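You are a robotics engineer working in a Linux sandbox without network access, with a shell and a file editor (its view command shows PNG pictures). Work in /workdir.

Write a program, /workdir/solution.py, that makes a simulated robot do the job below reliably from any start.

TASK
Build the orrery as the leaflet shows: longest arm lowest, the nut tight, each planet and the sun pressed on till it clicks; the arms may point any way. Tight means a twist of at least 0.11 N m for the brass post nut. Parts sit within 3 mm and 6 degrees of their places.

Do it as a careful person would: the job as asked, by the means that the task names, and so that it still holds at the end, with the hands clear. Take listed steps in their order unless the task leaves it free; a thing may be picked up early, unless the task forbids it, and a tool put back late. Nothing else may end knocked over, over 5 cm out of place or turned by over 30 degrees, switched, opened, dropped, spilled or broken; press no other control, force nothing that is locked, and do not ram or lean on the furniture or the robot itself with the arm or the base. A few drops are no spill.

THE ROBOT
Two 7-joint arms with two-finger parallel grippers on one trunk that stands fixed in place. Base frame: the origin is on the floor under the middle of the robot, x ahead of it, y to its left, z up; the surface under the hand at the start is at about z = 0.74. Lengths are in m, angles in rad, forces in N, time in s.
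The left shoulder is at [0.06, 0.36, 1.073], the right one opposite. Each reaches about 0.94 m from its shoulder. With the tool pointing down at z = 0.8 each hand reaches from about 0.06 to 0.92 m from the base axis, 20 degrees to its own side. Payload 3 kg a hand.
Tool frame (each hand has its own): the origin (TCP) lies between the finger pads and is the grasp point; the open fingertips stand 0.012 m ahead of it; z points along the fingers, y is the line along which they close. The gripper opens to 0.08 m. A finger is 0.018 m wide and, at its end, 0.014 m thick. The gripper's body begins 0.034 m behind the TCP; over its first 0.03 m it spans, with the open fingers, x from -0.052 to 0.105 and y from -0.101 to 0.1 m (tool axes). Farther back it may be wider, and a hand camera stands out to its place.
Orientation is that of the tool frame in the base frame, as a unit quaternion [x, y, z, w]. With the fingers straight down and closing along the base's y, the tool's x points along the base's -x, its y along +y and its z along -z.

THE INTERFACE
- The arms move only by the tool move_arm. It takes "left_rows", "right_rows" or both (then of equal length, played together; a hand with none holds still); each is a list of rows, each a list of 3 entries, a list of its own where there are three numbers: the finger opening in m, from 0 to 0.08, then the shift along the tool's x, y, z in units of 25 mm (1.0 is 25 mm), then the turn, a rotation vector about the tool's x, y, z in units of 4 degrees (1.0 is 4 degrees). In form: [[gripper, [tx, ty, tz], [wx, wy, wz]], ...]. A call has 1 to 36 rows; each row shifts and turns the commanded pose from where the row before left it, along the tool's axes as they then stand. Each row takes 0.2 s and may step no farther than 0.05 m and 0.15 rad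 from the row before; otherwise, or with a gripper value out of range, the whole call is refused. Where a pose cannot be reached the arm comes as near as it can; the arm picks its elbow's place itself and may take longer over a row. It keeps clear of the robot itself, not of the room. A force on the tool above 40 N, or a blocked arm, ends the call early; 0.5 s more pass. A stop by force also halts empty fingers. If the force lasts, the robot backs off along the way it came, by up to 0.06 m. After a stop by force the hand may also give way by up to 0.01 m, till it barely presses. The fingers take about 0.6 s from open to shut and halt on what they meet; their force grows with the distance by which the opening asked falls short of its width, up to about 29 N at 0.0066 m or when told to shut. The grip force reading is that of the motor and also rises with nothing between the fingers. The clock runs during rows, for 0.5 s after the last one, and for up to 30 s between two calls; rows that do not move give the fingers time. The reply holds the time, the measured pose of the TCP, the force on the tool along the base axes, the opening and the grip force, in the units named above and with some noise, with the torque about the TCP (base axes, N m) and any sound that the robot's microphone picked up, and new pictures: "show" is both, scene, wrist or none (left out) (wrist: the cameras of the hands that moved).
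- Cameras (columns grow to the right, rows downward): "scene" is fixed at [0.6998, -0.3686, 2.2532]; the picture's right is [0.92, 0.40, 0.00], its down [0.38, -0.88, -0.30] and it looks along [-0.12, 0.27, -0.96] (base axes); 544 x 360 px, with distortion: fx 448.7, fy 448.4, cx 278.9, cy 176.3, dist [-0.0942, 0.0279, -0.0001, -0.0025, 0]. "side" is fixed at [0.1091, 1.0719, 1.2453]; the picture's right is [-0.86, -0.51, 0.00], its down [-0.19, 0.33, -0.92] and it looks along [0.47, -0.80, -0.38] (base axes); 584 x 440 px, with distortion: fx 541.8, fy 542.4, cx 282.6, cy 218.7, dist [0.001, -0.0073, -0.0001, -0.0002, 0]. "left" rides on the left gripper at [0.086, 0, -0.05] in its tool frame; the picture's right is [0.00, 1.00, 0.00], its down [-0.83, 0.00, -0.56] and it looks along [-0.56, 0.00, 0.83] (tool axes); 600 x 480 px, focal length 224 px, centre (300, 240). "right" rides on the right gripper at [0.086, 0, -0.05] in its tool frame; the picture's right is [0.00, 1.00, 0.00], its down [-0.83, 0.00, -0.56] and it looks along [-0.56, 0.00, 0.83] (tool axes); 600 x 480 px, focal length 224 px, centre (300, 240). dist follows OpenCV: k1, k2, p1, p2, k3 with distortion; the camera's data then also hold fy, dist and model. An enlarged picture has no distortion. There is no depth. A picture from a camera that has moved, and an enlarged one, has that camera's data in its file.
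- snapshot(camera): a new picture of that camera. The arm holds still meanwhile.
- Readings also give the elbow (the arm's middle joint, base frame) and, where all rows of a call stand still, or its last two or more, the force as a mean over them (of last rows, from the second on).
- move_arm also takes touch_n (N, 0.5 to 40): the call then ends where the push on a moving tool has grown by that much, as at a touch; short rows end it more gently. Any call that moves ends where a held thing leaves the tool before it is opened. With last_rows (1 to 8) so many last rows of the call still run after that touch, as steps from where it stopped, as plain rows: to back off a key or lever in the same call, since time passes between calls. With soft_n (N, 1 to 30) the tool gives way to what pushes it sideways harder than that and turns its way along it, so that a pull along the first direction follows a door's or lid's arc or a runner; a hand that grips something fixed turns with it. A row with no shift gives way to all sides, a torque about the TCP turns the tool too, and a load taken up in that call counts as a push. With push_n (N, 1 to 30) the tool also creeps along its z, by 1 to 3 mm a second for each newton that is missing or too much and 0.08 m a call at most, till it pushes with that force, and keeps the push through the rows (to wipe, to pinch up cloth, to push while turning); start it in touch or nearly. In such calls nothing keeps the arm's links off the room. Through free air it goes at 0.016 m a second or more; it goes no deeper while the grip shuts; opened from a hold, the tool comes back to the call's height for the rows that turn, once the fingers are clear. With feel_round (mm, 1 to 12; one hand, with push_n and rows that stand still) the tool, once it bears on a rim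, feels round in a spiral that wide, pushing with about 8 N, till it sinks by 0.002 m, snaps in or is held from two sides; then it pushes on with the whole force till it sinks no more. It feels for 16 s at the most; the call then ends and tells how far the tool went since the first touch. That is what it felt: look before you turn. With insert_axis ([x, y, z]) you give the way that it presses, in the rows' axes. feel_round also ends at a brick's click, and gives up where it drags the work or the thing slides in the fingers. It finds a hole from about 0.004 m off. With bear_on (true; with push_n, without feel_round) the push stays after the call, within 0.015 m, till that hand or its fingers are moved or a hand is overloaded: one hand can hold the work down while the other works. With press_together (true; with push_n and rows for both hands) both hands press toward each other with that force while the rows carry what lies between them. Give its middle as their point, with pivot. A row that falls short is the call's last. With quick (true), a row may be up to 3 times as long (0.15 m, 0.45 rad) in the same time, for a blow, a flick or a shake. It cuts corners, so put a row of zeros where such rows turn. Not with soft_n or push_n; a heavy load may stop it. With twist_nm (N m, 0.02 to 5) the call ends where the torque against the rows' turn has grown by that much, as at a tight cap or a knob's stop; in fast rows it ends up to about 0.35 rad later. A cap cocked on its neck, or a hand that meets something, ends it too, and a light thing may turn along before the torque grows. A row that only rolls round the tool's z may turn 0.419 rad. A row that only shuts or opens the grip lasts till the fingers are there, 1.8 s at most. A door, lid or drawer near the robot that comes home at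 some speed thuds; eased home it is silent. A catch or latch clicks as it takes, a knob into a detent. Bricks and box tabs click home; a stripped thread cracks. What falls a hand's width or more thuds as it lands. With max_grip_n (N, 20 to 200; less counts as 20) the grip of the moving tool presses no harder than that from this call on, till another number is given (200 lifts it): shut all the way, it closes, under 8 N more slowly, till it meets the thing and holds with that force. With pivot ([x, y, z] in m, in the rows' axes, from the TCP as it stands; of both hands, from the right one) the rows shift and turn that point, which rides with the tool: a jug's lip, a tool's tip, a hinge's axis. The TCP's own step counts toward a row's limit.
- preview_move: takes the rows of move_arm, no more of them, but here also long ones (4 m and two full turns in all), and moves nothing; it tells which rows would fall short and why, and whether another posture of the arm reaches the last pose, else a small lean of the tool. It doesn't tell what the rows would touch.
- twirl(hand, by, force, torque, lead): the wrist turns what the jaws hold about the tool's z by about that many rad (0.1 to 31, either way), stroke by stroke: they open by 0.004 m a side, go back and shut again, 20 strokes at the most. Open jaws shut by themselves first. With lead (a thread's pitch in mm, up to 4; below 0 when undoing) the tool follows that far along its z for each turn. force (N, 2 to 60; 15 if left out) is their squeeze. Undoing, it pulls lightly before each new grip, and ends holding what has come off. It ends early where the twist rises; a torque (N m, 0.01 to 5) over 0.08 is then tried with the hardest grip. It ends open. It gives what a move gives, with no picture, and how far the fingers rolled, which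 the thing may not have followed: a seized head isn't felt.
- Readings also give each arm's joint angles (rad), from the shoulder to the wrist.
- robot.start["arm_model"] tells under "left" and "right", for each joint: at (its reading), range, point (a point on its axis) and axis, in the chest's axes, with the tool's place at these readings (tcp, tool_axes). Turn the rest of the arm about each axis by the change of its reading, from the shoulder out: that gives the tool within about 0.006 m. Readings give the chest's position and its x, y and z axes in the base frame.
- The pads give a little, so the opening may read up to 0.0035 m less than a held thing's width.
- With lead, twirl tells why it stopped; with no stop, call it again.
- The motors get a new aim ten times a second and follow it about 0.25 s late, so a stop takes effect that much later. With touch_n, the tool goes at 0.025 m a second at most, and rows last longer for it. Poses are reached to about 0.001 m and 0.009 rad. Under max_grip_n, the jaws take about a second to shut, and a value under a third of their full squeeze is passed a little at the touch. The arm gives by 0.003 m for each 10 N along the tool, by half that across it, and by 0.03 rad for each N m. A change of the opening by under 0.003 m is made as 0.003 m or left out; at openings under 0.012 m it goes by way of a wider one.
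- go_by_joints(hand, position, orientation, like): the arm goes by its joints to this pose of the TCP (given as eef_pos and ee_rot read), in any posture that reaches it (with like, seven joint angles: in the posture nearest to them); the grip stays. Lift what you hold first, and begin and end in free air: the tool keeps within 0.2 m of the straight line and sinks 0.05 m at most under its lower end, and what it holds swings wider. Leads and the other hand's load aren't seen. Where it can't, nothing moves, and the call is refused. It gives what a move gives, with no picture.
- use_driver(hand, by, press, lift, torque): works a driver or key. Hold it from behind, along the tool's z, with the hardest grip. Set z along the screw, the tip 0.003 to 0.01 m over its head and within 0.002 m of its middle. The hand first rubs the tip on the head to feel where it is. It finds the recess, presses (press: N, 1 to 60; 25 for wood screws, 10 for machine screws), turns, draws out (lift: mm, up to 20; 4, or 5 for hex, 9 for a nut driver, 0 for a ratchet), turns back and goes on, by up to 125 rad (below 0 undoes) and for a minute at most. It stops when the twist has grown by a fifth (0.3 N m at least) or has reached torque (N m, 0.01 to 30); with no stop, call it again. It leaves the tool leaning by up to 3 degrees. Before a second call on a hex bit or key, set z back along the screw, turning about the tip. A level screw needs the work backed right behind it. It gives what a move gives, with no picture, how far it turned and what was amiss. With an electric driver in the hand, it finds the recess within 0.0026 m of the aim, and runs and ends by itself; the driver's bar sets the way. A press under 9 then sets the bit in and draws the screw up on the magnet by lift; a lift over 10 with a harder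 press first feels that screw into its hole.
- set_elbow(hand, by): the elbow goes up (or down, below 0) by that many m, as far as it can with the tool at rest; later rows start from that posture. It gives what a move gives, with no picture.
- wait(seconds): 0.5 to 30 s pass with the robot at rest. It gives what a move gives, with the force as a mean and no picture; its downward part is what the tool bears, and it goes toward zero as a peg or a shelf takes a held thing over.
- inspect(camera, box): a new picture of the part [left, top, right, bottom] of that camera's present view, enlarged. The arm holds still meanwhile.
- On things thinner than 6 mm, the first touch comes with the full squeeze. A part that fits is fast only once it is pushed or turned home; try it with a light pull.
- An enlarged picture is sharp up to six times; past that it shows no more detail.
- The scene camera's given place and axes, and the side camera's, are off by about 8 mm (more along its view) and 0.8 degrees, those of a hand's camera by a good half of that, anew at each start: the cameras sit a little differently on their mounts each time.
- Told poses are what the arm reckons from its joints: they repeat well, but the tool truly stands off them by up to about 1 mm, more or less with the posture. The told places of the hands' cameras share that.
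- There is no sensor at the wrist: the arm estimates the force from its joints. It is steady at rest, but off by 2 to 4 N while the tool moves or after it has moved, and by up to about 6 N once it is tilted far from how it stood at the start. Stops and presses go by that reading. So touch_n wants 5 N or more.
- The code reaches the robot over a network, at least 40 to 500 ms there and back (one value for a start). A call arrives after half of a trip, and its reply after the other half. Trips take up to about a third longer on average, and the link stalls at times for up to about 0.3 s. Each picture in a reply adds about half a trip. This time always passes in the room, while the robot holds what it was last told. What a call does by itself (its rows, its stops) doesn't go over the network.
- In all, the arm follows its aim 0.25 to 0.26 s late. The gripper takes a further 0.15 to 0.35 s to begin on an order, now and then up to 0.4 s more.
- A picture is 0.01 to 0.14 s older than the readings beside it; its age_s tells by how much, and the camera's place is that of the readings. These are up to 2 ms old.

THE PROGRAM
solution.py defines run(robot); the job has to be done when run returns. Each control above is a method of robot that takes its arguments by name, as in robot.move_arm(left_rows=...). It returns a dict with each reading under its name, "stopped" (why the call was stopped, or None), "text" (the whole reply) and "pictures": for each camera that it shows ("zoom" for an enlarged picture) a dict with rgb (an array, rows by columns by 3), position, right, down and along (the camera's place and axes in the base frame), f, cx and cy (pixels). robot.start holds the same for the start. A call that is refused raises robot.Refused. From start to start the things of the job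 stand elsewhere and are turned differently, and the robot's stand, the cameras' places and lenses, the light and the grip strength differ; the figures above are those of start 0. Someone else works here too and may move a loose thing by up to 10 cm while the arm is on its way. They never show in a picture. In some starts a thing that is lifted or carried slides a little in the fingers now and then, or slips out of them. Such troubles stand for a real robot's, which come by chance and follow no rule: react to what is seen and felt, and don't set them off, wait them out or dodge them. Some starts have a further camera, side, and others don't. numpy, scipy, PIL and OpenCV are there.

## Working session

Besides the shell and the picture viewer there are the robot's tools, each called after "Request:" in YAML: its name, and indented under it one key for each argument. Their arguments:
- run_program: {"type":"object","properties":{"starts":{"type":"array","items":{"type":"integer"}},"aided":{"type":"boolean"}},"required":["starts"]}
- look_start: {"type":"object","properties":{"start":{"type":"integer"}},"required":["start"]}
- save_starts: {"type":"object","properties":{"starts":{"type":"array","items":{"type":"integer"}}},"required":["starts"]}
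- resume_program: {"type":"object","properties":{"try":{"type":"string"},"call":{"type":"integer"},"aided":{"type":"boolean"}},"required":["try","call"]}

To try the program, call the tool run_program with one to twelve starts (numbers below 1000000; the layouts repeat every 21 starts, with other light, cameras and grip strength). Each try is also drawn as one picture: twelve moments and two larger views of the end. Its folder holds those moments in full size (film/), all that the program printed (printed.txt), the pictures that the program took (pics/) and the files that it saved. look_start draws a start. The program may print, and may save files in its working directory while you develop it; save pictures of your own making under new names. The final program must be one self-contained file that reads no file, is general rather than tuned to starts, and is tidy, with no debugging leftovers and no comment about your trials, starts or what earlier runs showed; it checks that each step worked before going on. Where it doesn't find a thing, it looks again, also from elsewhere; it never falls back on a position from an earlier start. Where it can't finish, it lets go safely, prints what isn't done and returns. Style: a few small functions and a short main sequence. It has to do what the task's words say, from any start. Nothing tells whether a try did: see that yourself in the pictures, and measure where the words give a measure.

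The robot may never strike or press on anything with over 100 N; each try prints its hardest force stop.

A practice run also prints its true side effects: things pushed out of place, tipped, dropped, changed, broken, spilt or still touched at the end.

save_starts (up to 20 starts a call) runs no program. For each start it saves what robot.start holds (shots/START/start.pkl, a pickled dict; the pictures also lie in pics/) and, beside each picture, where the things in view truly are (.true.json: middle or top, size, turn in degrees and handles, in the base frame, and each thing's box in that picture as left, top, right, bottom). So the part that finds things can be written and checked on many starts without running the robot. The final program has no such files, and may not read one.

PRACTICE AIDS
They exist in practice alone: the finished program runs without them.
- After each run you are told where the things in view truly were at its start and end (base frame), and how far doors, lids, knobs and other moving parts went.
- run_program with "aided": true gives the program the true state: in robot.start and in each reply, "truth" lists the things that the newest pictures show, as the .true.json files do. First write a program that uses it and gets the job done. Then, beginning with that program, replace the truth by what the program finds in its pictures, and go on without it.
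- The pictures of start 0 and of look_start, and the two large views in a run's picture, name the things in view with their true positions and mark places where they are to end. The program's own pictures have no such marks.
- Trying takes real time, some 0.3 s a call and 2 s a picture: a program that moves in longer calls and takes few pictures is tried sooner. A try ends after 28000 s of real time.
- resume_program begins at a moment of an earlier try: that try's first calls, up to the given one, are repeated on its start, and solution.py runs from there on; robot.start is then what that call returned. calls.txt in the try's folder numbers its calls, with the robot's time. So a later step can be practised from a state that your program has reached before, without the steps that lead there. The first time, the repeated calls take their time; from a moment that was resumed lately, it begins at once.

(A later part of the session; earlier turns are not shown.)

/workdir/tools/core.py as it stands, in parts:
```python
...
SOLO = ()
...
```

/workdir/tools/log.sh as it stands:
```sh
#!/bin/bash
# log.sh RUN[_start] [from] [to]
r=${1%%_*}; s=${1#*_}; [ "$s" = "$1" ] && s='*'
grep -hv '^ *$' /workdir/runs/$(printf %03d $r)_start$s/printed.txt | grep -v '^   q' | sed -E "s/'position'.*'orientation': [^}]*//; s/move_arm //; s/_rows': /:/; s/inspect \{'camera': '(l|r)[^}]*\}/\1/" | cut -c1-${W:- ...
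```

Request:
run_program:
  starts: [0,22,23,24,25,5,6,7,8,9,12,13]
  aided: true

```text
start 0: the program ran to its end; ended at 1080 s after 525 calls; force stops 0; side effects: none; picture: runs/055_start0/film.png
truly, at the start (base frame, m): orrery stand middle [0.478, 0.077, 0.811], turned -23.0 degrees; blue neptune arm middle [0.48, 0.342, 0.808], turned 0.0 degrees; teal uranus arm middle [0.468, -0.102, 0.802], turned 0.0 degrees; yellow saturn arm middle [0.71, 0.603, 0.787], turned -2.0 degrees; brown jupiter arm middle [0.575, -0.152, 0.789], turned 180.0 degrees; red mars arm middle [0.357, 0.478, 0.787], turned -40.0 degrees; green earth arm middle [0.324, -0.009, 0.772], turned 99.0 degrees; white venus arm middle [0.522, 0.252, 0.767], turned -135.0 degrees; grey mercury arm middle [0.534, -0.315, 0.771], turned -87.0 degrees; cream planet ring middle [0.623, -0.272, 0.76], turned -90.0 degrees; blue neptune ball middle [0.706, -0.306, 0.748], turned -32.0 degrees; teal uranus ball middle [0.429, 0.276, 0.749], turned -105.0 degrees; yellow saturn ball middle [0.334, -0.271, 0.758], turned 147.0 degrees; brown jupiter ball middle [0.718, 0.487, 0.753], turned -49.0 degrees; red mars ball middle [0.536, -0.401, 0.746], turned -143.0 degrees; green earth ball middle [0.395, 0.402, 0.756], turned 90.0 degrees
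truly, at the end (base frame, m): orrery stand middle [0.39, 0.014, 0.811], turned -42.0 degrees; blue neptune arm middle [0.287, 0.05, 0.835], turned 161.0 degrees; teal uranus arm middle [0.299, -0.021, 0.842], turned -158.0 degrees; yellow saturn arm middle [0.367, 0.089, 0.847], turned 107.0 degrees; brown jupiter arm middle [0.332, 0.007, 0.852], turned -173.0 degrees; red mars arm middle [0.394, 0.06, 0.862], turned 84.0 degrees; green earth arm middle [0.203, 0.013, 0.078], turned -53.0 degrees; white venus arm middle [0.522, 0.252, 0.767], turned -135.0 degrees; grey mercury arm middle [0.534, -0.315, 0.771], turned -88.0 degrees; cream planet ring middle [0.623, -0.272, 0.76], turned -90.0 degrees; blue neptune ball middle [0.706, -0.306, 0.748], turned -32.0 degrees; teal uranus ball middle [0.429, 0.276, 0.749], turned -105.0 degrees; yellow saturn ball middle [0.334, -0.271, 0.758], turned 147.0 degrees; brown jupiter ball middle [0.718, 0.487, 0.753], turned -49.0 degrees; red mars ball middle [0.536, -0.401, 0.746], turned -143.0 degrees; green earth ball middle [0.395, 0.402, 0.756], turned 90.0 degrees
 -1, -1] w 0.0213 cpu10 
#519 pic222 left  
#520 t=1060 L go_b  [0.3992, 0.0721, 0.9662] y-150 p10 F [-1, 0, 0] w 0.0213  
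#521 pic223 left  
close earth arm 0.42
#522 t=1074 L go_b  [0.4173, 0.0972, 0.9644] y-135 p20 F [1, 0, 2] w 0.0213 cpu13 
#523 pic224 left  
#524 t=1080 L go_b  [0.3507, 0.0491, 0.9722] y15 p10 F [2, -1, -1] w 0.0213  
#525 pic225 left  
close earth arm 0.44
FAILED Budget()

start 22: the program ran to its end; ended at 1896 s after 719 calls; force stops 0; side effects: none; picture: runs/055_start22/film.png
truly, at the start (base frame, m): orrery stand middle [0.602, 0.115, 0.811], turned 12.0 degrees; blue neptune arm middle [0.58, 0.342, 0.808], turned 0.0 degrees; teal uranus arm middle [0.568, -0.102, 0.802], turned 0.0 degrees; yellow saturn arm middle [0.655, 0.392, 0.796], turned 180.0 degrees; brown jupiter arm middle [0.909, -0.241, 0.78], turned -89.0 degrees; red mars arm middle [0.518, 0.442, 0.787], turned 0.0 degrees; green earth arm middle [0.608, -0.152, 0.781], turned -14.0 degrees; white venus arm middle [0.644, 0.282, 0.767], turned 163.0 degrees; grey mercury arm middle [0.45, -0.195, 0.771], turned -141.0 degrees; cream planet ring middle [0.723, -0.272, 0.76], turned -90.0 degrees; blue neptune ball middle [0.471, -0.346, 0.748], turned -21.0 degrees; teal uranus ball middle [0.574, 0.282, 0.749], turned -3.0 degrees; yellow saturn ball middle [0.537, -0.03, 0.758], turned 61.0 degrees; brown jupiter ball middle [0.525, 0.258, 0.753], turned -17.0 degrees; red mars ball middle [0.776, -0.012, 0.746], turned -163.0 degrees; green earth ball middle [0.49, 0.227, 0.747], turned 124.0 degrees
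truly, at the end (base frame, m): orrery stand middle [0.602, 0.115, 0.811], turned 12.0 degrees; blue neptune arm middle [0.493, 0.114, 0.835], turned -179.0 degrees; teal uranus arm middle [0.517, 0.068, 0.841], turned -150.0 degrees; yellow saturn arm middle [0.536, 0.158, 0.847], turned 146.0 degrees; brown jupiter arm middle [0.563, 0.071, 0.852], turned -131.0 degrees; red mars arm middle [0.563, 0.138, 0.862], turned 148.0 degrees; green earth arm middle [0.57, 0.098, 0.866], turned -152.0 degrees; white venus arm middle [0.627, 0.114, 0.874], turned -2.0 degrees; grey mercury arm middle [0.587, 0.121, 0.879], turned 157.0 degrees; cream planet ring middle [0.723, -0.272, 0.76], turned -90.0 degrees; blue neptune ball middle [0.471, -0.346, 0.748], turned -21.0 degrees; teal uranus ball middle [0.574, 0.282, 0.749], turned -3.0 degrees; yellow saturn ball middle [0.537, -0.03, 0.758], turned 61.0 degrees; brown jupiter ball middle [0.525, 0.258, 0.753], turned -17.0 degrees; red mars ball middle [0.517, 0.166, 0.903], turned -68.0 degrees; green earth ball middle [0.611, -0.129, 0.756], turned 89.0 degrees
 [-2, 2, -1] w 0.0172  
#716 t=1890 R go_b  [0.6101, -0.124, 0.8254] y105 p-35 F [-1, 1, -1] w 0.0172  
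#717 t=1893 R move {'touch_n': 9} [0.61, -0.1235, 0.7657] y105 p-35 F [-1, 0, 0] w 0.0172  
#718 t=1895 R move  [0.6101, -0.1239, 0.7649] y105 p-35 F [-1, 0, 0] w 0.0281  
#719 t=1896 R move  [0.6027, -0.0993, 0.8031] y105 p-35 F [0, -1, 0] w 0.0281  
FAILED Failed('the earth would not go on')

start 23: the program did not end by itself; ended at 317 s after 133 calls; force stops 0; side effects: none; picture: runs/055_start23/film.png
truly, at the start (base frame, m): orrery stand middle [0.561, 0.159, 0.811], turned 59.0 degrees; blue neptune arm middle [0.58, 0.342, 0.808], turned 0.0 degrees; teal uranus arm middle [0.559, -0.074, 0.802], turned 0.0 degrees; yellow saturn arm middle [0.815, 0.366, 0.793], turned -1.0 degrees; brown jupiter arm middle [0.73, -0.162, 0.789], turned 14.0 degrees; red mars arm middle [0.512, 0.647, 0.778], turned 128.0 degrees; green earth arm middle [0.53, -0.384, 0.772], turned -101.0 degrees; white venus arm middle [0.642, 0.598, 0.771], turned 115.0 degrees; grey mercury arm middle [0.623, -0.288, 0.771], turned 76.0 degrees; cream planet ring middle [0.713, -0.245, 0.76], turned -90.0 degrees; blue neptune ball middle [0.407, -0.216, 0.748], turned 177.0 degrees; teal uranus ball middle [0.477, 0.384, 0.758], turned -147.0 degrees; yellow saturn ball middle [0.472, 0.018, 0.758], turned -51.0 degrees; brown jupiter ball middle [0.721, 0.295, 0.753], turned 176.0 degrees; red mars ball middle [0.463, -0.274, 0.755], turned -121.0 degrees; green earth ball middle [0.804, 0.558, 0.747], turned -105.0 degrees
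truly, at the end (base frame, m): orrery stand middle [0.561, 0.159, 0.811], turned 59.0 degrees; blue neptune arm middle [0.452, 0.157, 0.835], turned -179.0 degrees; teal uranus arm middle [0.477, 0.111, 0.841], turned -149.0 degrees; yellow saturn arm middle [0.815, 0.366, 0.793], turned -1.0 degrees; brown jupiter arm middle [0.731, -0.162, 0.789], turned 14.0 degrees; red mars arm middle [0.512, 0.647, 0.778], turned 128.0 degrees; green earth arm middle [0.53, -0.384, 0.772], turned -101.0 degrees; white venus arm middle [0.642, 0.598, 0.771], turned 115.0 degrees; grey mercury arm middle [0.623, -0.288, 0.771], turned 76.0 degrees; cream planet ring middle [0.713, -0.245, 0.76], turned -90.0 degrees; blue neptune ball middle [0.407, -0.216, 0.748], turned 177.0 degrees; teal uranus ball middle [0.477, 0.384, 0.758], turned -147.0 degrees; yellow saturn ball middle [0.472, 0.018, 0.758], turned -51.0 degrees; brown jupiter ball middle [0.721, 0.295, 0.753], turned 176.0 degrees; red mars ball middle [0.463, -0.274, 0.755], turned -121.0 degrees; green earth ball middle [0.804, 0.558, 0.747], turned -105.0 degrees
 [0.6637, -0.0749, 0.9128] y89 p0 F [0, 0, 0] w 0.0274  
#98 t=244 R move {'touch_n': 9} [0.6632, -0.0747, 0.8528] y89 p0 F [1, -1, 1] w 0.0274  
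#99 t=246 R move  [0.6632, -0.0747, 0.8527] y89 p0 F [0, -1, 2] w 0.0104  
#100 t=249 R move {'touch_n': 12} [0.6635, -0.0743, 0.9125] y89 p0 F [0, 0, -2] w 0.0104  
#101 t=255 R go_b  [0.3879, 0.0597, 1.0065] y-60 p-0 F [1, 1, -1] w 0.0104  
#102 t=259 L go_b  [0.5411, 0.231, 0.9973] y-75 p40 F [2, 0, 2] w 0.0215  
#103 pic42 right  
#104 pic43 left  
base 0.58
regrasp 0.72 0.72 0.4 0.0
watch 0.74 [ 1.7 -1.9  0.6]
miss [ 1.58 -1.01 21.9 ] 0.4
#105 t=263 R move  [0.3918, 0.0581, 0.9973] y-60 p-0 F [0, 0, 0] w 0.0104  
#106 t=264 R move  [0.3905, 0.0606, 0.9887] y-60 p-0 F [0, -1, 0] w 0.0104  
#107 pic44 right  
#108 pic45 left  
watch 0.85 [ 1.6 -1.6  0.3]
miss [-0.29 -0.59  1.61] 0.3
#109 t=267 R move  [0.392, 0.0583, 0.9975] y-60 p1 F [0, 0, -2] w 0.0104  
#110 t=269 R move  [0.3905, 0.0593, 0.9879] y-60 p1 F [0, 0, 0] w 0.0104  
#111 pic46 right  
#112 pic47 left  
watch 0.83 [ 1.6 -1.7  0.4]
miss [-0.15  1.32  2.2 ] 0.5
#113 t=272 R move  [0.3912, 0.0588, 0.9975] y-60 p0 F [0, 0, -2] w 0.0104  
#114 t=273 R move  [0.3897, 0.06, 0.9883] y-60 p0 F [0, 1, 0] w 0.0104  
#115 pic48 right  
#116 pic49 left  
watch 0.84 [ 1.6 -1.6  0.3]
miss [ 0.14 -0.29  2.54] 0.1
#117 t=277 R move {'touch_n': 9} [0.3902, 0.0598, 0.9658] y-60 p0 F [0, 0, 0] w 0.0104  
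#118 pic50 right  
#119 pic51 left  
base 0.63
regrasp 0.58 0.58 0.3 0.0
watch 0.81 [ 1.  -0.9  0.8]
past [0.2 0.  0.8] -0.3
#120 t=284 R move {'touch_n': 10} [0.3901, 0.0601, 0.8953] y-60 p-0 F [-2, 0, 1] w 0.0104  
#121 t=285 R move  [0.39, 0.0599, 0.8948] y-60 p-0 F [0, 0, 0] w 0.0215  
#122 t=287 R move  [0.3899, 0.0603, 0.9398] y-60 p-0 F [0, 0, 0] w 0.0215  
#123 t=291 R go_b  [0.3401, -0.3797, 1.1197] y0 p-0 F [1, 2, 0] w 0.0215  
#124 t=293 L go_b  [0.569, 0.1353, 1.0709] y-75 p-10 F [1, 2, 1] w 0.0215  
#125 pic52 left  
dial 0.97 [0.5605 0.1588 0.7594]
arm neptune arm 0.84 -179.3 [-2.6  0.2]
#126 t=298 L go_b  [0.4773, 0.2659, 1.0072] y-90 p40 F [4, 0, 1] w 0.0215  
#127 pic53 left  
#128 t=301 L go_b  [0.6012, 0.111, 1.0307] y-180 p30 F [1, 1, 1] w 0.0215  
#129 pic54 left  
seated mark 0.89 0.9
seated [-0.9  1.9  0.3] 2.6
STEP saturn arm at call 129
#130 t=311 L go_b  [0.7934, 0.2882, 0.9855] y75 p20 F [2, 2, 1] w 0.0215  
#131 pic55 left  
#132 t=317 L go_b  [0.8022, 0.4093, 0.9971] y-75 p10 F [2, 0, 1] w 0.0215  
#133 pic56 left  
close saturn arm 0.75

start 24: the program ran to its end; ended at 569 s after 254 calls; force stops 0; side effects: none; picture: runs/055_start24/film.png
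truly, at the start (base frame, m): orrery stand middle [0.555, 0.048, 0.811], turned -176.0 degrees; blue neptune arm middle [0.53, 0.292, 0.808], turned 0.0 degrees; teal uranus arm middle [0.518, -0.152, 0.802], turned 0.0 degrees; yellow saturn arm middle [0.595, 0.198, 0.787], turned 162.0 degrees; brown jupiter arm middle [0.467, -0.44, 0.78], turned 175.0 degrees; red mars arm middle [0.365, 0.512, 0.778], turned 93.0 degrees; green earth arm middle [0.458, -0.252, 0.781], turned 0.0 degrees; white venus arm middle [0.685, 0.548, 0.772], turned 108.0 degrees; grey mercury arm middle [0.836, -0.307, 0.762], turned 70.0 degrees; cream planet ring middle [0.673, -0.322, 0.76], turned -90.0 degrees; blue neptune ball middle [0.675, -0.236, 0.757], turned -55.0 degrees; teal uranus ball middle [0.417, 0.184, 0.749], turned -148.0 degrees; yellow saturn ball middle [0.678, -0.071, 0.758], turned -127.0 degrees; brown jupiter ball middle [0.583, 0.453, 0.762], turned 66.0 degrees; red mars ball middle [0.449, -0.203, 0.755], turned 7.0 degrees; green earth ball middle [0.377, 0.308, 0.747], turned 14.0 degrees
truly, at the end (base frame, m): orrery stand middle [0.555, 0.048, 0.811], turned -176.0 degrees; blue neptune arm middle [0.445, 0.046, 0.835], turned -179.0 degrees; teal uranus arm middle [0.47, 0.0, 0.841], turned -150.0 degrees; yellow saturn arm middle [0.486, 0.088, 0.846], turned 150.0 degrees; brown jupiter arm middle [0.503, 0.019, 0.851], turned -150.0 degrees; red mars arm middle [0.503, 0.478, 0.754], turned 111.0 degrees; green earth arm middle [0.458, -0.252, 0.781], turned 0.0 degrees; white venus arm middle [0.685, 0.548, 0.772], turned 108.0 degrees; grey mercury arm middle [0.836, -0.307, 0.762], turned 70.0 degrees; cream planet ring middle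 [0.673, -0.322, 0.76], turned -90.0 degrees; blue neptune ball middle [0.675, -0.236, 0.757], turned -55.0 degrees; teal uranus ball middle [0.417, 0.184, 0.749], turned -148.0 degrees; yellow saturn ball middle [0.678, -0.071, 0.758], turned -127.0 degrees; brown jupiter ball middle [0.583, 0.453, 0.762], turned 66.0 degrees; red mars ball middle [0.449, -0.203, 0.755], turned 7.0 degrees; green earth ball middle [0.377, 0.308, 0.747], turned 14.0 degrees
w 0.0  
#250 pic102 left  
close mars arm 0.82
Trying again: no hand can pick up the mars arm.
#251 t=564 L go_b  [0.481, 0.4389, 0.9152] y60 p-4 F [-2, 1, -1] w 0.0 cpu4 
#252 pic103 left  
#253 t=569 L go_b  [0.4858, 0.5372, 0.9285] y-75 p20 F [-1, 0, -2] w 0.0  
#254 pic104 left  
close mars arm 0.86
Trying again: no hand can pick up the mars arm.
FAILED Failed('the mars arm would not go on')

start 25: the program ran to its end; ended at 1710 s after 766 calls; force stops 0; side effects: none; picture: runs/055_start25/film.png
truly, at the start (base frame, m): orrery stand middle [0.608, 0.002, 0.811], turned -127.0 degrees; blue neptune arm middle [0.62, 0.248, 0.808], turned 0.0 degrees; teal uranus arm middle [0.592, -0.212, 0.802], turned 5.0 degrees; yellow saturn arm middle [0.68, 0.555, 0.787], turned -179.0 degrees; brown jupiter arm middle [0.702, -0.253, 0.789], turned -175.0 degrees; red mars arm middle [0.557, 0.347, 0.787], turned 0.0 degrees; green earth arm middle [0.557, -0.301, 0.781], turned 109.0 degrees; white venus arm middle [0.708, 0.15, 0.767], turned -164.0 degrees; grey mercury arm middle [0.726, -0.52, 0.762], turned 7.0 degrees; cream planet ring middle [0.76, -0.369, 0.76], turned -85.0 degrees; blue neptune ball middle [0.844, -0.456, 0.748], turned -55.0 degrees; teal uranus ball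 middle [0.525, 0.524, 0.748], turned 7.0 degrees; yellow saturn ball middle [0.75, -0.082, 0.758], turned -105.0 degrees; brown jupiter ball middle [0.461, 0.146, 0.753], turned 108.0 degrees; red mars ball middle [0.613, -0.14, 0.746], turned -10.0 degrees; green earth ball middle [0.589, 0.451, 0.756], turned 151.0 degrees
truly, at the end (base frame, m): orrery stand middle [0.608, 0.002, 0.811], turned -127.0 degrees; blue neptune arm middle [0.498, 0.004, 0.835], turned 178.0 degrees; teal uranus arm middle [0.516, -0.031, 0.841], turned -160.0 degrees; yellow saturn arm middle [0.537, 0.038, 0.846], turned 152.0 degrees; brown jupiter arm middle [0.558, -0.031, 0.851], turned -146.0 degrees; red mars arm middle [0.564, 0.016, 0.861], turned 162.0 degrees; green earth arm middle [0.577, -0.018, 0.866], turned -146.0 degrees; white venus arm middle [0.632, 0.0, 0.874], turned -3.0 degrees; grey mercury arm middle [0.592, 0.008, 0.879], turned 157.0 degrees; cream planet ring middle [0.76, -0.369, 0.76], turned -85.0 degrees; blue neptune ball middle [0.844, -0.456, 0.748], turned -55.0 degrees; teal uranus ball middle [0.525, 0.524, 0.748], turned 7.0 degrees; yellow saturn ball middle [0.75, -0.082, 0.758], turned -105.0 degrees; brown jupiter ball middle [0.461, 0.146, 0.753], turned 108.0 degrees; red mars ball middle [0.621, -0.219, 0.755], turned -63.0 degrees; green earth ball middle [0.589, 0.451, 0.756], turned 152.0 degrees
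 p-33 F [1, 1, 2] w 0.0134  
#763 t=1704 R go_b  [0.6261, -0.2244, 0.8256] y-45 p-34 F [1, 1, 2] w 0.0134  
#764 t=1707 R move {'touch_n': 9} [0.626, -0.224, 0.7654] y-45 p-35 F [1, 2, 0] w 0.0134  
#765 t=1709 R move  [0.6259, -0.2241, 0.7653] y-45 p-35 F [1, 1, 0] w 0.0243  
#766 t=1710 R move  [0.6441, -0.2422, 0.8027] y-45 p-34 F [1, 3, 1] w 0.0243  
FAILED Failed('the mars would not go on')

start 5: the program ran to its end; ended at 2086 s after 1197 calls; force stops 0; side effects: none; picture: runs/055_start5/film.png
truly, at the start (base frame, m): orrery stand middle [0.618, 0.076, 0.811], turned 88.0 degrees; blue neptune arm middle [0.63, 0.292, 0.808], turned 0.0 degrees; teal uranus arm middle [0.618, -0.152, 0.802], turned 0.0 degrees; yellow saturn arm middle [0.68, 0.578, 0.792], turned 123.0 degrees; brown jupiter arm middle [0.714, -0.431, 0.78], turned -15.0 degrees; red mars arm middle [0.548, 0.191, 0.778], turned -172.0 degrees; green earth arm middle [0.507, -0.221, 0.781], turned -38.0 degrees; white venus arm middle [0.844, 0.447, 0.767], turned 103.0 degrees; grey mercury arm middle [0.644, -0.079, 0.762], turned -77.0 degrees; cream planet ring middle [0.773, -0.322, 0.76], turned -90.0 degrees; blue neptune ball middle [0.783, -0.088, 0.748], turned -32.0 degrees; teal uranus ball middle [0.639, 0.194, 0.749], turned 174.0 degrees; yellow saturn ball middle [0.494, -0.086, 0.758], turned 18.0 degrees; brown jupiter ball middle [0.796, 0.549, 0.753], turned 155.0 degrees; red mars ball middle [0.759, -0.219, 0.755], turned -49.0 degrees; green earth ball middle [0.761, 0.244, 0.747], turned -107.0 degrees
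truly, at the end (base frame, m): orrery stand middle [0.618, 0.076, 0.811], turned 88.0 degrees; blue neptune arm middle [0.513, 0.107, 0.835], turned 163.0 degrees; teal uranus arm middle [0.536, 0.025, 0.841], turned -147.0 degrees; yellow saturn arm middle [0.548, 0.114, 0.846], turned 151.0 degrees; brown jupiter arm middle [0.571, 0.041, 0.851], turned -142.0 degrees; red mars arm middle [0.577, 0.097, 0.861], turned 152.0 degrees; green earth arm middle [0.585, 0.062, 0.866], turned -157.0 degrees; white venus arm middle [0.643, 0.076, 0.874], turned -1.0 degrees; grey mercury arm middle [0.603, 0.084, 0.879], turned 151.0 degrees; cream planet ring middle [0.47, 0.155, 0.906], turned -88.0 degrees; blue neptune ball middle [0.4, 0.14, 0.897], turned -131.0 degrees; teal uranus ball middle [0.446, -0.031, 0.899], turned 141.0 degrees; yellow saturn ball middle [0.47, 0.155, 0.9], turned -25.0 degrees; brown jupiter ball middle [0.517, 0.001, 0.902], turned 73.0 degrees; red mars ball middle [0.529, 0.122, 0.903], turned -60.0 degrees; green earth ball middle [0.544, 0.045, 0.903], turned 101.0 degrees
 -1.0 [2.1 0.4]
arm mercury arm 0.72 152.2 [-3.1 -1.5]
#1193 t=2078 L go_b  [0.5338, 0.2205, 1.0323] y-135 p39 F [2, 1, -4] w 0.0413 cpu2 
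#1194 pic376 left  
#1195 t=2080 L go_b  [0.5488, 0.1096, 1.032] y150 p40 F [0, 2, -3] w 0.0413  
#1196 pic377 left  
seated mark 0.65 0.97
seated [-0.1  0.2 -0.4] 0.2
DONE at call 1196
#1197 t=2086 L go_b  [0.3398, 0.3802, 1.12] y0 p0 F [1, -1, 0] w 0.0413

start 6: the program ran to its end; ended at 849 s after 469 calls; force stops 0; side effects: orrery neptune arm on the floor; picture: runs/055_start6/film.png
truly, at the start (base frame, m): orrery stand middle [0.503, 0.124, 0.811], turned -31.0 degrees; blue neptune arm middle [0.48, 0.342, 0.808], turned 0.0 degrees; teal uranus arm middle [0.468, -0.102, 0.802], turned 0.0 degrees; yellow saturn arm middle [0.641, 0.553, 0.796], turned 79.0 degrees; brown jupiter arm middle [0.575, -0.152, 0.789], turned 180.0 degrees; red mars arm middle [0.464, 0.544, 0.787], turned 94.0 degrees; green earth arm middle [0.54, -0.022, 0.772], turned 169.0 degrees; white venus arm middle [0.517, 0.268, 0.767], turned -1.0 degrees; grey mercury arm middle [0.349, -0.323, 0.771], turned -170.0 degrees; cream planet ring middle [0.623, -0.272, 0.76], turned -90.0 degrees; blue neptune ball middle [0.561, -0.254, 0.757], turned 25.0 degrees; teal uranus ball middle [0.673, 0.4, 0.749], turned 100.0 degrees; yellow saturn ball middle [0.491, -0.384, 0.758], turned 160.0 degrees; brown jupiter ball middle [0.396, 0.518, 0.762], turned -118.0 degrees; red mars ball middle [0.441, -0.399, 0.746], turned 45.0 degrees; green earth ball middle [0.435, 0.383, 0.756], turned 175.0 degrees
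truly, at the end (base frame, m): orrery stand middle [0.503, 0.124, 0.811], turned -31.0 degrees; blue neptune arm middle [0.209, 0.174, 0.028], turned -56.0 degrees; teal uranus arm middle [0.468, -0.102, 0.802], turned 0.0 degrees; yellow saturn arm middle [0.641, 0.553, 0.796], turned 79.0 degrees; brown jupiter arm middle [0.575, -0.152, 0.789], turned 180.0 degrees; red mars arm middle [0.464, 0.545, 0.787], turned 94.0 degrees; green earth arm middle [0.54, -0.022, 0.772], turned 169.0 degrees; white venus arm middle [0.517, 0.268, 0.767], turned -1.0 degrees; grey mercury arm middle [0.349, -0.323, 0.771], turned -170.0 degrees; cream planet ring middle [0.623, -0.272, 0.76], turned -90.0 degrees; blue neptune ball middle [0.561, -0.254, 0.757], turned 25.0 degrees; teal uranus ball middle [0.673, 0.4, 0.749], turned 100.0 degrees; yellow saturn ball middle [0.491, -0.384, 0.758], turned 160.0 degrees; brown jupiter ball middle [0.396, 0.519, 0.762], turned -118.0 degrees; red mars ball middle [0.441, -0.399, 0.746], turned 45.0 degrees; green earth ball middle [0.435, 0.383, 0.756], turned 176.0 degrees
 pic212 left  
#463 t=839 L go_b  [0.5221, 0.0988, 1.0735] y-105 p-20 F [1, 1, -1] w 0.0216  
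#464 pic213 left  
#465 t=844 L go_b  [0.7063, 0.4073, 0.9714] y-105 p40 F [0, 1, -1] w 0.0216  
#466 t=846 L go_b  [0.7767, 0.4077, 0.9621] y-105 p40 F [-1, 2, -2] w 0.0216  
#467 pic214 left  
#468 t=848 L go_b  [0.71, 0.3607, 0.8607] y-90 p60 F [1, 1, -2] w 0.0216  
#469 pic215 left  
FAILED Budget()

start 7: the program ran to its end; ended at 896 s after 427 calls; force stops 0; side effects: none; picture: runs/055_start7/film.png
truly, at the start (base frame, m): orrery stand middle [0.714, 0.038, 0.811], turned -87.0 degrees; blue neptune arm middle [0.68, 0.242, 0.808], turned 0.0 degrees; teal uranus arm middle [0.668, -0.202, 0.802], turned 0.0 degrees; yellow saturn arm middle [0.755, 0.292, 0.796], turned -180.0 degrees; brown jupiter arm middle [0.684, -0.521, 0.78], turned -26.0 degrees; red mars arm middle [0.606, 0.166, 0.778], turned -2.0 degrees; green earth arm middle [0.746, -0.118, 0.772], turned 106.0 degrees; white venus arm middle [0.55, 0.534, 0.767], turned 62.0 degrees; grey mercury arm middle [0.759, -0.291, 0.771], turned 23.0 degrees; cream planet ring middle [0.823, -0.372, 0.76], turned -90.0 degrees; blue neptune ball middle [0.689, -0.418, 0.757], turned 5.0 degrees; teal uranus ball middle [0.577, 0.104, 0.749], turned -161.0 degrees; yellow saturn ball middle [0.611, -0.104, 0.758], turned 155.0 degrees; brown jupiter ball middle [0.633, 0.398, 0.765], turned 56.0 degrees; red mars ball middle [0.926, -0.393, 0.746], turned 47.0 degrees; green earth ball middle [0.842, 0.087, 0.747], turned 89.0 degrees
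truly, at the end (base frame, m): orrery stand middle [0.714, 0.038, 0.811], turned -87.0 degrees; blue neptune arm middle [0.606, 0.055, 0.835], turned 171.0 degrees; teal uranus arm middle [0.63, -0.009, 0.841], turned -150.0 degrees; yellow saturn arm middle [0.645, 0.077, 0.846], turned 150.0 degrees; brown jupiter arm middle [0.662, 0.01, 0.851], turned -151.0 degrees; red mars arm middle [0.674, 0.06, 0.861], turned 150.0 degrees; green earth arm middle [0.682, 0.021, 0.866], turned -151.0 degrees; white venus arm middle [0.739, 0.039, 0.874], turned 1.0 degrees; grey mercury arm middle [0.7, 0.048, 0.879], turned 145.0 degrees; cream planet ring middle [0.823, -0.372, 0.76], turned -90.0 degrees; blue neptune ball middle [0.689, -0.418, 0.757], turned 5.0 degrees; teal uranus ball middle [0.793, 0.171, 0.749], turned 78.0 degrees; yellow saturn ball middle [0.611, -0.104, 0.758], turned 155.0 degrees; brown jupiter ball middle [0.633, 0.398, 0.765], turned 56.0 degrees; red mars ball middle [0.926, -0.393, 0.746], turned 47.0 degrees; green earth ball middle [0.842, 0.087, 0.747], turned 89.0 degrees
p24 F [1, 1, -1] w 0.0211  
#423 pic166 left  
close nut 0.91
Trying again: no hand can pick up the nut.
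#424 t=890 L go_b  [0.6421, 0.3533, 0.8961] y15 p30 F [1, 1, -1] w 0.0211 cpu2 
#425 pic167 left  
#426 t=896 L go_b  [0.7113, 0.3815, 0.9106] y-120 p10 F [1, 2, 0] w 0.0211  
#427 pic168 left  
close nut 0.87
Trying again: no hand can pick up the nut.
FAILED Failed('the nut would not go on')

start 8: the program ran to its end; ended at 2329 s after 1009 calls; force stops 1, the hardest at 40 N; side effects: none; picture: runs/055_start8/film.png
truly, at the start (base frame, m): orrery stand middle [0.522, 0.121, 0.811], turned -94.0 degrees; blue neptune arm middle [0.526, 0.328, 0.808], turned 1.0 degrees; teal uranus arm middle [0.515, -0.088, 0.802], turned 0.0 degrees; yellow saturn arm middle [0.6, 0.38, 0.796], turned -179.0 degrees; brown jupiter arm middle [0.665, 0.083, 0.78], turned 73.0 degrees; red mars arm middle [0.461, 0.427, 0.787], turned 1.0 degrees; green earth arm middle [0.427, -0.015, 0.772], turned -169.0 degrees; white venus arm middle [0.721, 0.602, 0.767], turned 95.0 degrees; grey mercury arm middle [0.453, -0.363, 0.762], turned -9.0 degrees; cream planet ring middle [0.671, -0.257, 0.76], turned -90.0 degrees; blue neptune ball middle [0.462, -0.222, 0.757], turned -165.0 degrees; teal uranus ball middle [0.73, 0.368, 0.749], turned -115.0 degrees; yellow saturn ball middle [0.592, -0.363, 0.758], turned 152.0 degrees; brown jupiter ball middle [0.546, 0.508, 0.765], turned 62.0 degrees; red mars ball middle [0.677, -0.358, 0.746], turned 131.0 degrees; green earth ball middle [0.724, 0.466, 0.747], turned 98.0 degrees
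truly, at the end (base frame, m): orrery stand middle [0.522, 0.12, 0.811], turned -94.0 degrees; blue neptune arm middle [0.412, 0.119, 0.835], turned -179.0 degrees; teal uranus arm middle [0.436, 0.074, 0.841], turned -151.0 degrees; yellow saturn arm middle [0.452, 0.159, 0.846], turned 151.0 degrees; brown jupiter arm middle [0.468, 0.095, 0.851], turned -154.0 degrees; red mars arm middle [0.481, 0.142, 0.861], turned 152.0 degrees; green earth arm middle [0.488, 0.107, 0.866], turned -157.0 degrees; white venus arm middle [0.546, 0.118, 0.874], turned -6.0 degrees; grey mercury arm middle [0.507, 0.129, 0.879], turned 150.0 degrees; cream planet ring middle [0.374, 0.2, 0.905], turned -91.0 degrees; blue neptune ball middle [0.294, 0.118, 0.897], turned -37.0 degrees; teal uranus ball middle [0.344, 0.023, 0.898], turned -34.0 degrees; yellow saturn ball middle [0.374, 0.2, 0.899], turned 125.0 degrees; brown jupiter ball middle [0.407, 0.065, 0.901], turned -165.0 degrees; red mars ball middle [0.433, 0.166, 0.903], turned -63.0 degrees; green earth ball middle [0.447, 0.09, 0.903], turned -80.0 degrees
 w 0.0415 cpu2 ['stops so far: 1, the hardest at 40 N']
#1006 pic297 left  
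#1007 t=2323 L go_b  [0.4393, 0.1818, 1.0449] y165 p30 F [0, -2, 3] w 0.0415  ['stops so far: 1, the hardest at 40 N']
#1008 pic298 left  
seated mark 0.8 0.98
seated [ 0.1  0.  -0.1] 2.0
DONE at call 1008
#1009 t=2328 L go_b  [0.3397, 0.3802, 1.1196] y0 p-0 F [2, -3, 2] w 0.0415  ['stops so far: 1, the hardest at 40 N']

start 9: the program ran to its end; ended at 2228 s after 1216 calls; force stops 0; side effects: none; picture: runs/055_start9/film.png
truly, at the start (base frame, m): orrery stand middle [0.537, 0.116, 0.811], turned -119.0 degrees; blue neptune arm middle [0.53, 0.342, 0.808], turned 0.0 degrees; teal uranus arm middle [0.518, -0.102, 0.802], turned 0.0 degrees; yellow saturn arm middle [0.605, 0.392, 0.796], turned 180.0 degrees; brown jupiter arm middle [0.625, -0.152, 0.789], turned 180.0 degrees; red mars arm middle [0.468, 0.442, 0.787], turned 0.0 degrees; green earth arm middle [0.46, -0.362, 0.772], turned 1.0 degrees; white venus arm middle [0.673, 0.183, 0.767], turned -88.0 degrees; grey mercury arm middle [0.79, -0.14, 0.762], turned -156.0 degrees; cream planet ring middle [0.673, -0.272, 0.76], turned -90.0 degrees; blue neptune ball middle [0.609, -0.049, 0.748], turned 59.0 degrees; teal uranus ball middle [0.61, 0.271, 0.749], turned 51.0 degrees; yellow saturn ball middle [0.467, -0.24, 0.767], turned 119.0 degrees; brown jupiter ball middle [0.688, 0.6, 0.753], turned 101.0 degrees; red mars ball middle [0.746, -0.292, 0.746], turned -134.0 degrees; green earth ball middle [0.416, 0.403, 0.756], turned -9.0 degrees
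truly, at the end (base frame, m): orrery stand middle [0.537, 0.116, 0.811], turned -119.0 degrees; blue neptune arm middle [0.427, 0.116, 0.835], turned -180.0 degrees; teal uranus arm middle [0.45, 0.072, 0.841], turned -152.0 degrees; yellow saturn arm middle [0.469, 0.158, 0.846], turned 148.0 degrees; brown jupiter arm middle [0.482, 0.095, 0.851], turned -158.0 degrees; red mars arm middle [0.497, 0.14, 0.861], turned 149.0 degrees; green earth arm middle [0.503, 0.104, 0.866], turned -160.0 degrees; white venus arm middle [0.561, 0.113, 0.874], turned -8.0 degrees; grey mercury arm middle [0.522, 0.125, 0.879], turned 148.0 degrees; cream planet ring middle [0.394, 0.205, 0.905], turned -12.0 degrees; blue neptune ball middle [0.309, 0.116, 0.897], turned 43.0 degrees; teal uranus ball middle [0.357, 0.024, 0.899], turned 63.0 degrees; yellow saturn ball middle [0.394, 0.204, 0.899], turned 59.0 degrees; brown jupiter ball middle [0.418, 0.07, 0.901], turned 137.0 degrees; red mars ball middle [0.45, 0.166, 0.903], turned -63.0 degrees; green earth ball middle [0.461, 0.09, 0.903], turned 42.0 degrees
 -9.3 [1.8 0.6]
arm mercury arm 0.76 148.0 [-2.3 -1.6]
#1212 t=2220 L go_b  [0.4176, 0.2945, 1.0313] y-105 p40 F [3, -1, 2] w 0.0413 cpu2 
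#1213 pic392 left  
#1214 t=2222 L go_b  [0.4602, 0.1874, 1.0451] y165 p30 F [2, 2, 2] w 0.0413  
#1215 pic393 left  
seated mark 0.81 0.97
seated [ 0.4 -0.4  0. ] 3.7
DONE at call 1215
#1216 t=2228 L go_b  [0.34, 0.3797, 1.1202] y0 p-0 F [4, 0, 1] w 0.0413

start 12: the program ran to its end; ended at 1859 s after 1055 calls; force stops 0; side effects: none; picture: runs/055_start12/film.png
truly, at the start (base frame, m): orrery stand middle [0.51, 0.137, 0.811], turned 114.0 degrees; blue neptune arm middle [0.48, 0.342, 0.808], turned 0.0 degrees; teal uranus arm middle [0.468, -0.102, 0.802], turned 0.0 degrees; yellow saturn arm middle [0.675, 0.632, 0.749], turned -2.0 degrees; brown jupiter arm middle [0.665, -0.373, 0.78], turned -34.0 degrees; red mars arm middle [0.478, 0.661, 0.778], turned 77.0 degrees; green earth arm middle [0.321, -0.339, 0.777], turned -112.0 degrees; white venus arm middle [0.682, 0.393, 0.773], turned 4.0 degrees; grey mercury arm middle [0.517, -0.37, 0.762], turned 9.0 degrees; cream planet ring middle [0.623, -0.272, 0.76], turned -90.0 degrees; blue neptune ball middle [0.699, -0.285, 0.748], turned -59.0 degrees; teal uranus ball middle [0.47, 0.292, 0.749], turned -148.0 degrees; yellow saturn ball middle [0.707, -0.148, 0.758], turned -10.0 degrees; brown jupiter ball middle [0.403, 0.591, 0.753], turned -30.0 degrees; red mars ball middle [0.464, -0.266, 0.755], turned -21.0 degrees; green earth ball middle [0.36, 0.389, 0.756], turned -92.0 degrees
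truly, at the end (base frame, m): orrery stand middle [0.51, 0.137, 0.811], turned 114.0 degrees; blue neptune arm middle [0.404, 0.107, 0.834], turned -164.0 degrees; teal uranus arm middle [0.427, 0.085, 0.84], turned -148.0 degrees; yellow saturn arm middle [0.436, 0.167, 0.846], turned 157.0 degrees; brown jupiter arm middle [0.46, 0.105, 0.851], turned -147.0 degrees; red mars arm middle [0.467, 0.154, 0.862], turned 157.0 degrees; green earth arm middle [0.477, 0.12, 0.866], turned -152.0 degrees; white venus arm middle [0.534, 0.137, 0.874], turned 0.0 degrees; grey mercury arm middle [0.494, 0.144, 0.879], turned 156.0 degrees; cream planet ring middle [0.354, 0.2, 0.906], turned 3.0 degrees; blue neptune ball middle [0.29, 0.075, 0.896], turned 71.0 degrees; teal uranus ball middle [0.338, 0.029, 0.897], turned 71.0 degrees; yellow saturn ball middle [0.355, 0.2, 0.9], turned 10.0 degrees; brown jupiter ball middle [0.402, 0.068, 0.901], turned 146.0 degrees; red mars ball middle [0.417, 0.175, 0.904], turned -82.0 degrees; green earth ball middle [0.438, 0.1, 0.903], turned 117.0 degrees
.71 -1.1 [1.9 1.2]
arm mercury arm 0.7 156.6 [-2.  -1.9]
#1051 t=1852 L go_b  [0.3992, 0.2809, 1.032] y-120 p40 F [2, 2, 1] w 0.0414 cpu2 
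#1052 pic345 left  
#1053 t=1854 L go_b  [0.4125, 0.1662, 1.0458] y150 p30 F [0, 1, 0] w 0.0414  
#1054 pic346 left  
seated mark 0.7 0.98
seated [-0.3 -0.1 -0.3] 1.5
DONE at call 1054
#1055 t=1859 L go_b  [0.3396, 0.3802, 1.1202] y0 p0 F [2, 1, 1] w 0.0414

start 13: the program ran to its end; ended at 2380 s after 1254 calls; force stops 0; side effects: none; picture: runs/055_start13/film.png
truly, at the start (base frame, m): orrery stand middle [0.623, 0.127, 0.811], turned -95.0 degrees; blue neptune arm middle [0.58, 0.342, 0.808], turned 0.0 degrees; teal uranus arm middle [0.565, -0.116, 0.802], turned -4.0 degrees; yellow saturn arm middle [0.77, 0.411, 0.795], turned -178.0 degrees; brown jupiter arm middle [0.676, -0.009, 0.78], turned 161.0 degrees; red mars arm middle [0.416, 0.549, 0.778], turned 92.0 degrees; green earth arm middle [0.484, -0.182, 0.781], turned -145.0 degrees; white venus arm middle [0.696, 0.489, 0.776], turned 82.0 degrees; grey mercury arm middle [0.463, 0.037, 0.762], turned 152.0 degrees; cream planet ring middle [0.708, -0.296, 0.76], turned -94.0 degrees; blue neptune ball middle [0.482, -0.346, 0.748], turned 174.0 degrees; teal uranus ball middle [0.735, 0.313, 0.755], turned -98.0 degrees; yellow saturn ball middle [0.551, -0.248, 0.765], turned 130.0 degrees; brown jupiter ball middle [0.782, 0.531, 0.753], turned -122.0 degrees; red mars ball middle [0.524, -0.349, 0.746], turned -140.0 degrees; green earth ball middle [0.51, 0.307, 0.75], turned 74.0 degrees
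truly, at the end (base frame, m): orrery stand middle [0.623, 0.127, 0.811], turned -95.0 degrees; blue neptune arm middle [0.514, 0.125, 0.835], turned -179.0 degrees; teal uranus arm middle [0.538, 0.081, 0.841], turned -151.0 degrees; yellow saturn arm middle [0.554, 0.166, 0.846], turned 150.0 degrees; brown jupiter arm middle [0.573, 0.096, 0.851], turned -148.0 degrees; red mars arm middle [0.583, 0.15, 0.861], turned 150.0 degrees; green earth arm middle [0.589, 0.114, 0.866], turned -159.0 degrees; white venus arm middle [0.648, 0.125, 0.874], turned -5.0 degrees; grey mercury arm middle [0.609, 0.136, 0.879], turned 148.0 degrees; cream planet ring middle [0.708, -0.296, 0.76], turned -94.0 degrees; blue neptune ball middle [0.396, 0.122, 0.896], turned -29.0 degrees; teal uranus ball middle [0.445, 0.031, 0.899], turned -5.0 degrees; yellow saturn ball middle [0.763, -0.535, 0.756], turned -29.0 degrees; brown jupiter ball middle [0.782, 0.531, 0.753], turned -122.0 degrees; green earth ball middle [0.548, 0.099, 0.904], turned -120.0 degrees; white venus ball middle [0.679, 0.122, 0.91], turned -60.0 degrees
, -0.3804, 1.1204] y-0 p0 F [2, -2, -1] w 0.0  
close saturn 0.77
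Trying again: no hand can pick up the saturn.
#1252 t=2376 R go_b  [0.7451, -0.4701, 0.8688] y-75 p16 F [2, -1, 2] w 0.0 cpu10 
#1253 pic405 right  
#1254 t=2380 R go_b  [0.3402, -0.3796, 1.1197] y0 p-0 F [0, -1, -1] w 0.0  
close saturn 0.82
Trying again: no hand can pick up the saturn.
FAILED Failed('the saturn would not go on')
```

```bash
cd /workdir
cat > tools/story.sh <<'E'
#!/bin/bash
# story.sh RUN_START : steps, setbacks, sounds and stops only
W=260 /workdir/tools/log.sh $1 | sed -E "s/\['stops so far[^]]*\]//; s/, 'stops so far[^']*'//" | grep "^STEP\|^Trying\|^SOLO\|^STOCK\|^FAILED\|^CRASH\|^DONE\|heard\|stopped\|REFUSED" | sed -E "s/^#([0-9]+).* ([LR]) (go_b|move|twir).*\[.(heard: [a-z, ]*|stopped).*/@\1\2 \4/; s/^STEP (.*) at call /|\1 /; s/Trying again: /!/; s/heard: //; s/^#([0-9]+) REFUSED.*/@\1 refused/" | uniq -c | sed -E 's/^ *1 //; s/^ *([0-9]+) /\1x /' | tr '\n' ' '; echo
E
chmod +x tools/story.sh; for s in 0 22 24 25 5 6 7 8 9 12 13; do echo "== $s"; tools/story.sh 55_$s | cut -c1-1300; done; dmesg 2>/dev/null | tail -3
```

```text
== 0
SOLO STOCK missing [] |neptune arm 59 |uranus arm 102 |saturn arm 142 |jupiter arm 187 |mars arm 222 |earth arm 265 @278R thud, thud !the earth arm has left the fingers. !the earth arm is nowhere to be seen. FAILED Budget() 
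== 22
STOCK missing [] |neptune arm 59 |uranus arm 94 |saturn arm 137 |jupiter arm 167 |mars arm 207 |earth arm 245 |venus arm 277 |mercury arm 320 |nut 356 #429 t=1026 R twir {'by': 20, 'force': 20, 'torque': 0.2, 'lead': 1.5} [0.6024, 0.115, 0.8986] y110 p0 F [0, 1, 0] w 0.0336  ['fingers rolled: 4.084', 'strokes: 4', 'stopped: the twist at the wrist rose to the torque asked for'] #430 t=1040 R twir {'by': 20, 'force': 20, 'torque': 0.2, 'lead': 1.5} [0.6025, 0.1154, 0.8986] y94 p0 F [0, 2, 0] w 0.0344  ['fingers rolled: 0.035', 'strokes: 2', 'stopped: the twist at the wrist rose to the torque asked for'] |sun 439 @484L snap |mars 494 @543R snap |earth 557 FAILED Failed('the earth would not go on') 
== 24
STOCK missing [] |neptune arm 60 |uranus arm 99 |saturn arm 130 |jupiter arm 164 |mars arm 199 @209L stopped !the mars arm has left the fingers. 11x !no hand can pick up the mars arm. FAILED Failed('the mars arm would not go on') 
== 25
STOCK missing [] |neptune arm 59 !the neptune arm cannot be lined up. |uranus arm 173 |saturn arm 209 |jupiter arm 246 |mars arm 278 |earth arm 310 |venus arm 351 |mercury arm 394 |nut 427 #473 t=990 L twir {'by': 20, 'force': 20, 'torque': 0.2, 'lead': 1.5} [0.6067, 0.0018, 0.8974] y-176 p-1 F [0, 0, 0] w 0.0346  ['fingers rolled: 2.601', 'strokes: 3', 'stopped: the twist at the wrist rose to the torque asked for'] #474 t=1004 L twir {'by': 20, 'force': 20, 'torque': 0.2, 'lead': 1.5} [0.6067, 0.002, 0.8976] y161 p-1 F [0, 0, 1] w 0.0346  ['fingers rolled: 0.279', 'strokes: 2', 'stopped: the twist at the wrist rose to the torque asked for'] |sun 482 @518L snap |mars 528 !the mars has turned too far in the fingers. @694R stopped !the mars has left the fingers. @740R stopped !the mars has left the fingers. FAILED Failed('the mars would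 not go on') 
== 5
STOCK missing [] |neptune arm 59 !the neptune arm cannot be lined up. |uranus arm 145 |saturn arm 180 |jupiter arm 210 |mars arm 249 |earth arm 280 |venus arm 327 |mercury arm 365 |nut 401 #458 t=945 L twir {'by': 20, 'force': 20, 'torque': 0.2, 'lead': 1.5} [0.619, 0.0762, 0.8976] y-150 p1 F [0, 0, -1] w 0.0337  ['fingers rolled: 2.356', 'strokes: 3', 'stopped: the twist at the wrist rose to the torque asked for'] #459 t=957 L twir {'by': 20, 'force': 20, 'torque': 0.2, 'lead': 1.5} [0.6187, 0.0761, 0.8976] y-160 p0 F [1, -1, 0] w 0.0343  ['fingers rolled: 0.017', 'strokes: 2', 'stopped: the twist at the wrist rose to the torque asked for'] |sun 467 @508L snap |mars 518 @568R snap |earth 582 2x !the earth did not click. @737 refused @738 refused @740 refused @741 refused !the right arm does not go to [0.567 0.008 0.872]. @772L snap |venus 784 !the fingers did not get the venus. @844R snap |mercury 858 @925R snap |neptune 939 @954 refused @991R snap |uranus 1005 @1041L snap |saturn 1055 @1101R snap |jupiter 1116 @1153L snap |ring 1165 DONE at call 1196 
== 6
SOLO STOCK missing [] |neptune arm 59 !the neptune arm does not slide on. !the stand is not where it was. !the neptune arm cannot be made out in the fingers. @225L thud 2x !the neptune arm is nowhere to be seen. FAILED Budget() 
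== 7
SOLO STOCK missing [] |neptune arm 59 |uranus arm 126 |saturn arm 166 |jupiter arm 209 |mars arm 252 |earth arm 283 |venus arm 314 |mercury arm 344 |nut 379 12x !no hand can pick up the nut. FAILED Failed('the nut would not go on') 
== 8
STOCK missing [] |neptune arm 59 |uranus arm 90 |saturn arm 121 |jupiter arm 151 |mars arm 181 |earth arm 212 |venus arm 244 |mercury arm 275 |nut 316 @327 refused @329 refused @331 refused @333 refused !the left arm does not go to [0.523 0.117 0.924]. #384 t=1045 R twir {'by': 20, 'force': 20, 'torque': 0.2, 'lead': 1.5} [0.5216, 0.1191, 0.8972] y105 p-0 F [-1, 0, 0] w 0.0335  ['fingers rolled: 4.102', 'strokes: 4', 'stopped: the twist at the wrist rose to the torque asked for'] #385 t=1058 R twir {'by': 20, 'force': 20, 'torque': 0.2, 'lead': 1.5} [0.5213, 0.1195, 0.8971] y90 p-0 F [0, -1, 1] w 0.0343  ['fingers rolled: 0.035', 'strokes: 2', 'stopped: the twist at the wrist rose to the torque asked for'] |sun 394 @433L snap |mars 443 @486R snap |earth 500 #508 t=1311 L move  [0.7237, 0.4701, 0.7577] y174 p-11 F [0, -2, 3] w 0.0209  ['stops so far: 1, the hardest at 40 N', 'stopped in row 1 (left hand): the force on the tool passed its limit at 40 N (the readings are from after the stop); the commanded pose is n @566L snap |venus 578 @613R snap |mercury 627 @682R snap |neptune 697 @733R snap |uranus 746 @811R snap |saturn 825 @871R snap |jupiter 885 !the jupiter has turned too far in the fingers. @959L snap |ring 972 DONE at call 1008 
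== 9
STOCK missing [] |neptune arm 59 |uranus arm 102 |saturn arm 137 |jupiter arm 175 |mars arm 222 |earth arm 252 |venus arm 299 |mercury arm 329 |nut 364 #415 t=904 R twir {'by': 20, 'force': 20, 'torque': 0.2, 'lead': 1.5} [0.5361, 0.1167, 0.8961] y79 p1 F [2, -1, 1] w 0.0346  ['fingers rolled: 4.084', 'strokes: 4', 'stopped: the twist at the wrist rose to the torque asked for'] #416 t=916 R twir {'by': 20, 'force': 20, 'torque': 0.2, 'lead': 1.5} [0.5361, 0.1166, 0.8961] y69 p1 F [0, 0, 0] w 0.0343  ['fingers rolled: 0.035', 'strokes: 2', 'stopped: the twist at the wrist rose to the torque asked for'] |sun 425 @473L snap |mars 483 @531R snap |earth 545 !the right hand finds no clear way to [0.412 0.404 0.825]. !the right hand finds no clear way to [0.412 0.403 0.825]. @607L snap |venus 619 !the left hand finds no clear way to [0.596 0.111 0.945]. !the left hand finds no clear way to [0.595 0.115 0.946]. !the left hand finds no clear way to [0.595 0.116 0.946]. 2x !the venus has turned too far in the fingers. !the venus did not click. @834R snap |mercury 847 @917R snap |neptune 932 @985R snap |uranus 999 @1040L snap |saturn 1052 @1106R snap |jupiter 1120 @1163L snap |ring 1175 DONE at call 1215 
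== 12
SOLO STOCK missing [] |neptune arm 59 @70L stopped !the neptune arm has left the fingers. |uranus arm 104 |saturn arm 148 @158 refused |jupiter arm 198 |mars arm 229 |earth arm 263 |venus arm 310 |mercury arm 349 |nut 384 #434 t=938 R twir {'by': 20, 'force': 20, 'torque': 0.2, 'lead': 1.5} [0.5098, 0.1374, 0.8965] y95 p0 F [1, 0, -2] w 0.0345  ['fingers rolled: 4.102', 'strokes: 4', 'stopped: the twist at the wrist rose to the torque asked for'] #435 t=950 R twir {'by': 20, 'force': 20, 'torque': 0.2, 'lead': 1.5} [0.5098, 0.1372, 0.8963] y82 p0 F [1, 1, 0] w 0.0345  ['fingers rolled: 0.035', 'strokes: 2', 'stopped: the twist at the wrist rose to the torque asked for'] |sun 444 @455 refused @486L snap |mars 496 @547R snap |earth 561 @588L snap |venus 598 !the venus did not click. @685L snap |mercury 697 @728L snap |neptune 738 @748R stopped !the neptune has left the fingers. @822R snap |uranus 835 @874L snap |saturn 887 @946R snap |jupiter 963 @1005L snap |ring 1017 DONE at call 1054 
== 13
SOLO STOCK missing [] |neptune arm 59 |uranus arm 121 |saturn arm 156 |jupiter arm 187 |mars arm 226 |earth arm 256 |venus arm 299 |mercury arm 329 |nut 361 #425 t=989 R twir {'by': 20, 'force': 20, 'torque': 0.2, 'lead': 1.5} [0.6231, 0.1274, 0.8947] y105 p1 F [1, -1, 1] w 0.0336  ['fingers rolled: 4.084', 'strokes: 4', 'stopped: the twist at the wrist rose to the torque asked for'] #426 t=1002 R twir {'by': 20, 'force': 20, 'torque': 0.2, 'lead': 1.5} [0.6232, 0.1271, 0.8946] y93 p1 F [2, -1, 1] w 0.0345  ['fingers rolled: 0.017', 'strokes: 2', 'stopped: the twist at the wrist rose to the torque asked for'] |sun 435 @475L snap |mars 485 @493R stopped @547R snap |earth 562 !the earth cannot be lined up. !no camera gets a view of [0.624 0.127 0.84 ]. @637 refused @639 refused !the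 earth has turned too far in the fingers. @719L snap |venus 731 !the venus has turned too far in the fingers. @782R snap |mercury 796 @829L snap |neptune 839 @854 refused @884R snap |uranus 898 2x !the uranus did not click. !the uranus has turned too far in the fingers. @1131R snap |saturn 1145 2x !the saturn has turned too far in the fingers. @1180L thud !the saturn has left the fingers. 11x !no hand can pick up the saturn. FAILED Failed('the saturn would not go on') 
```

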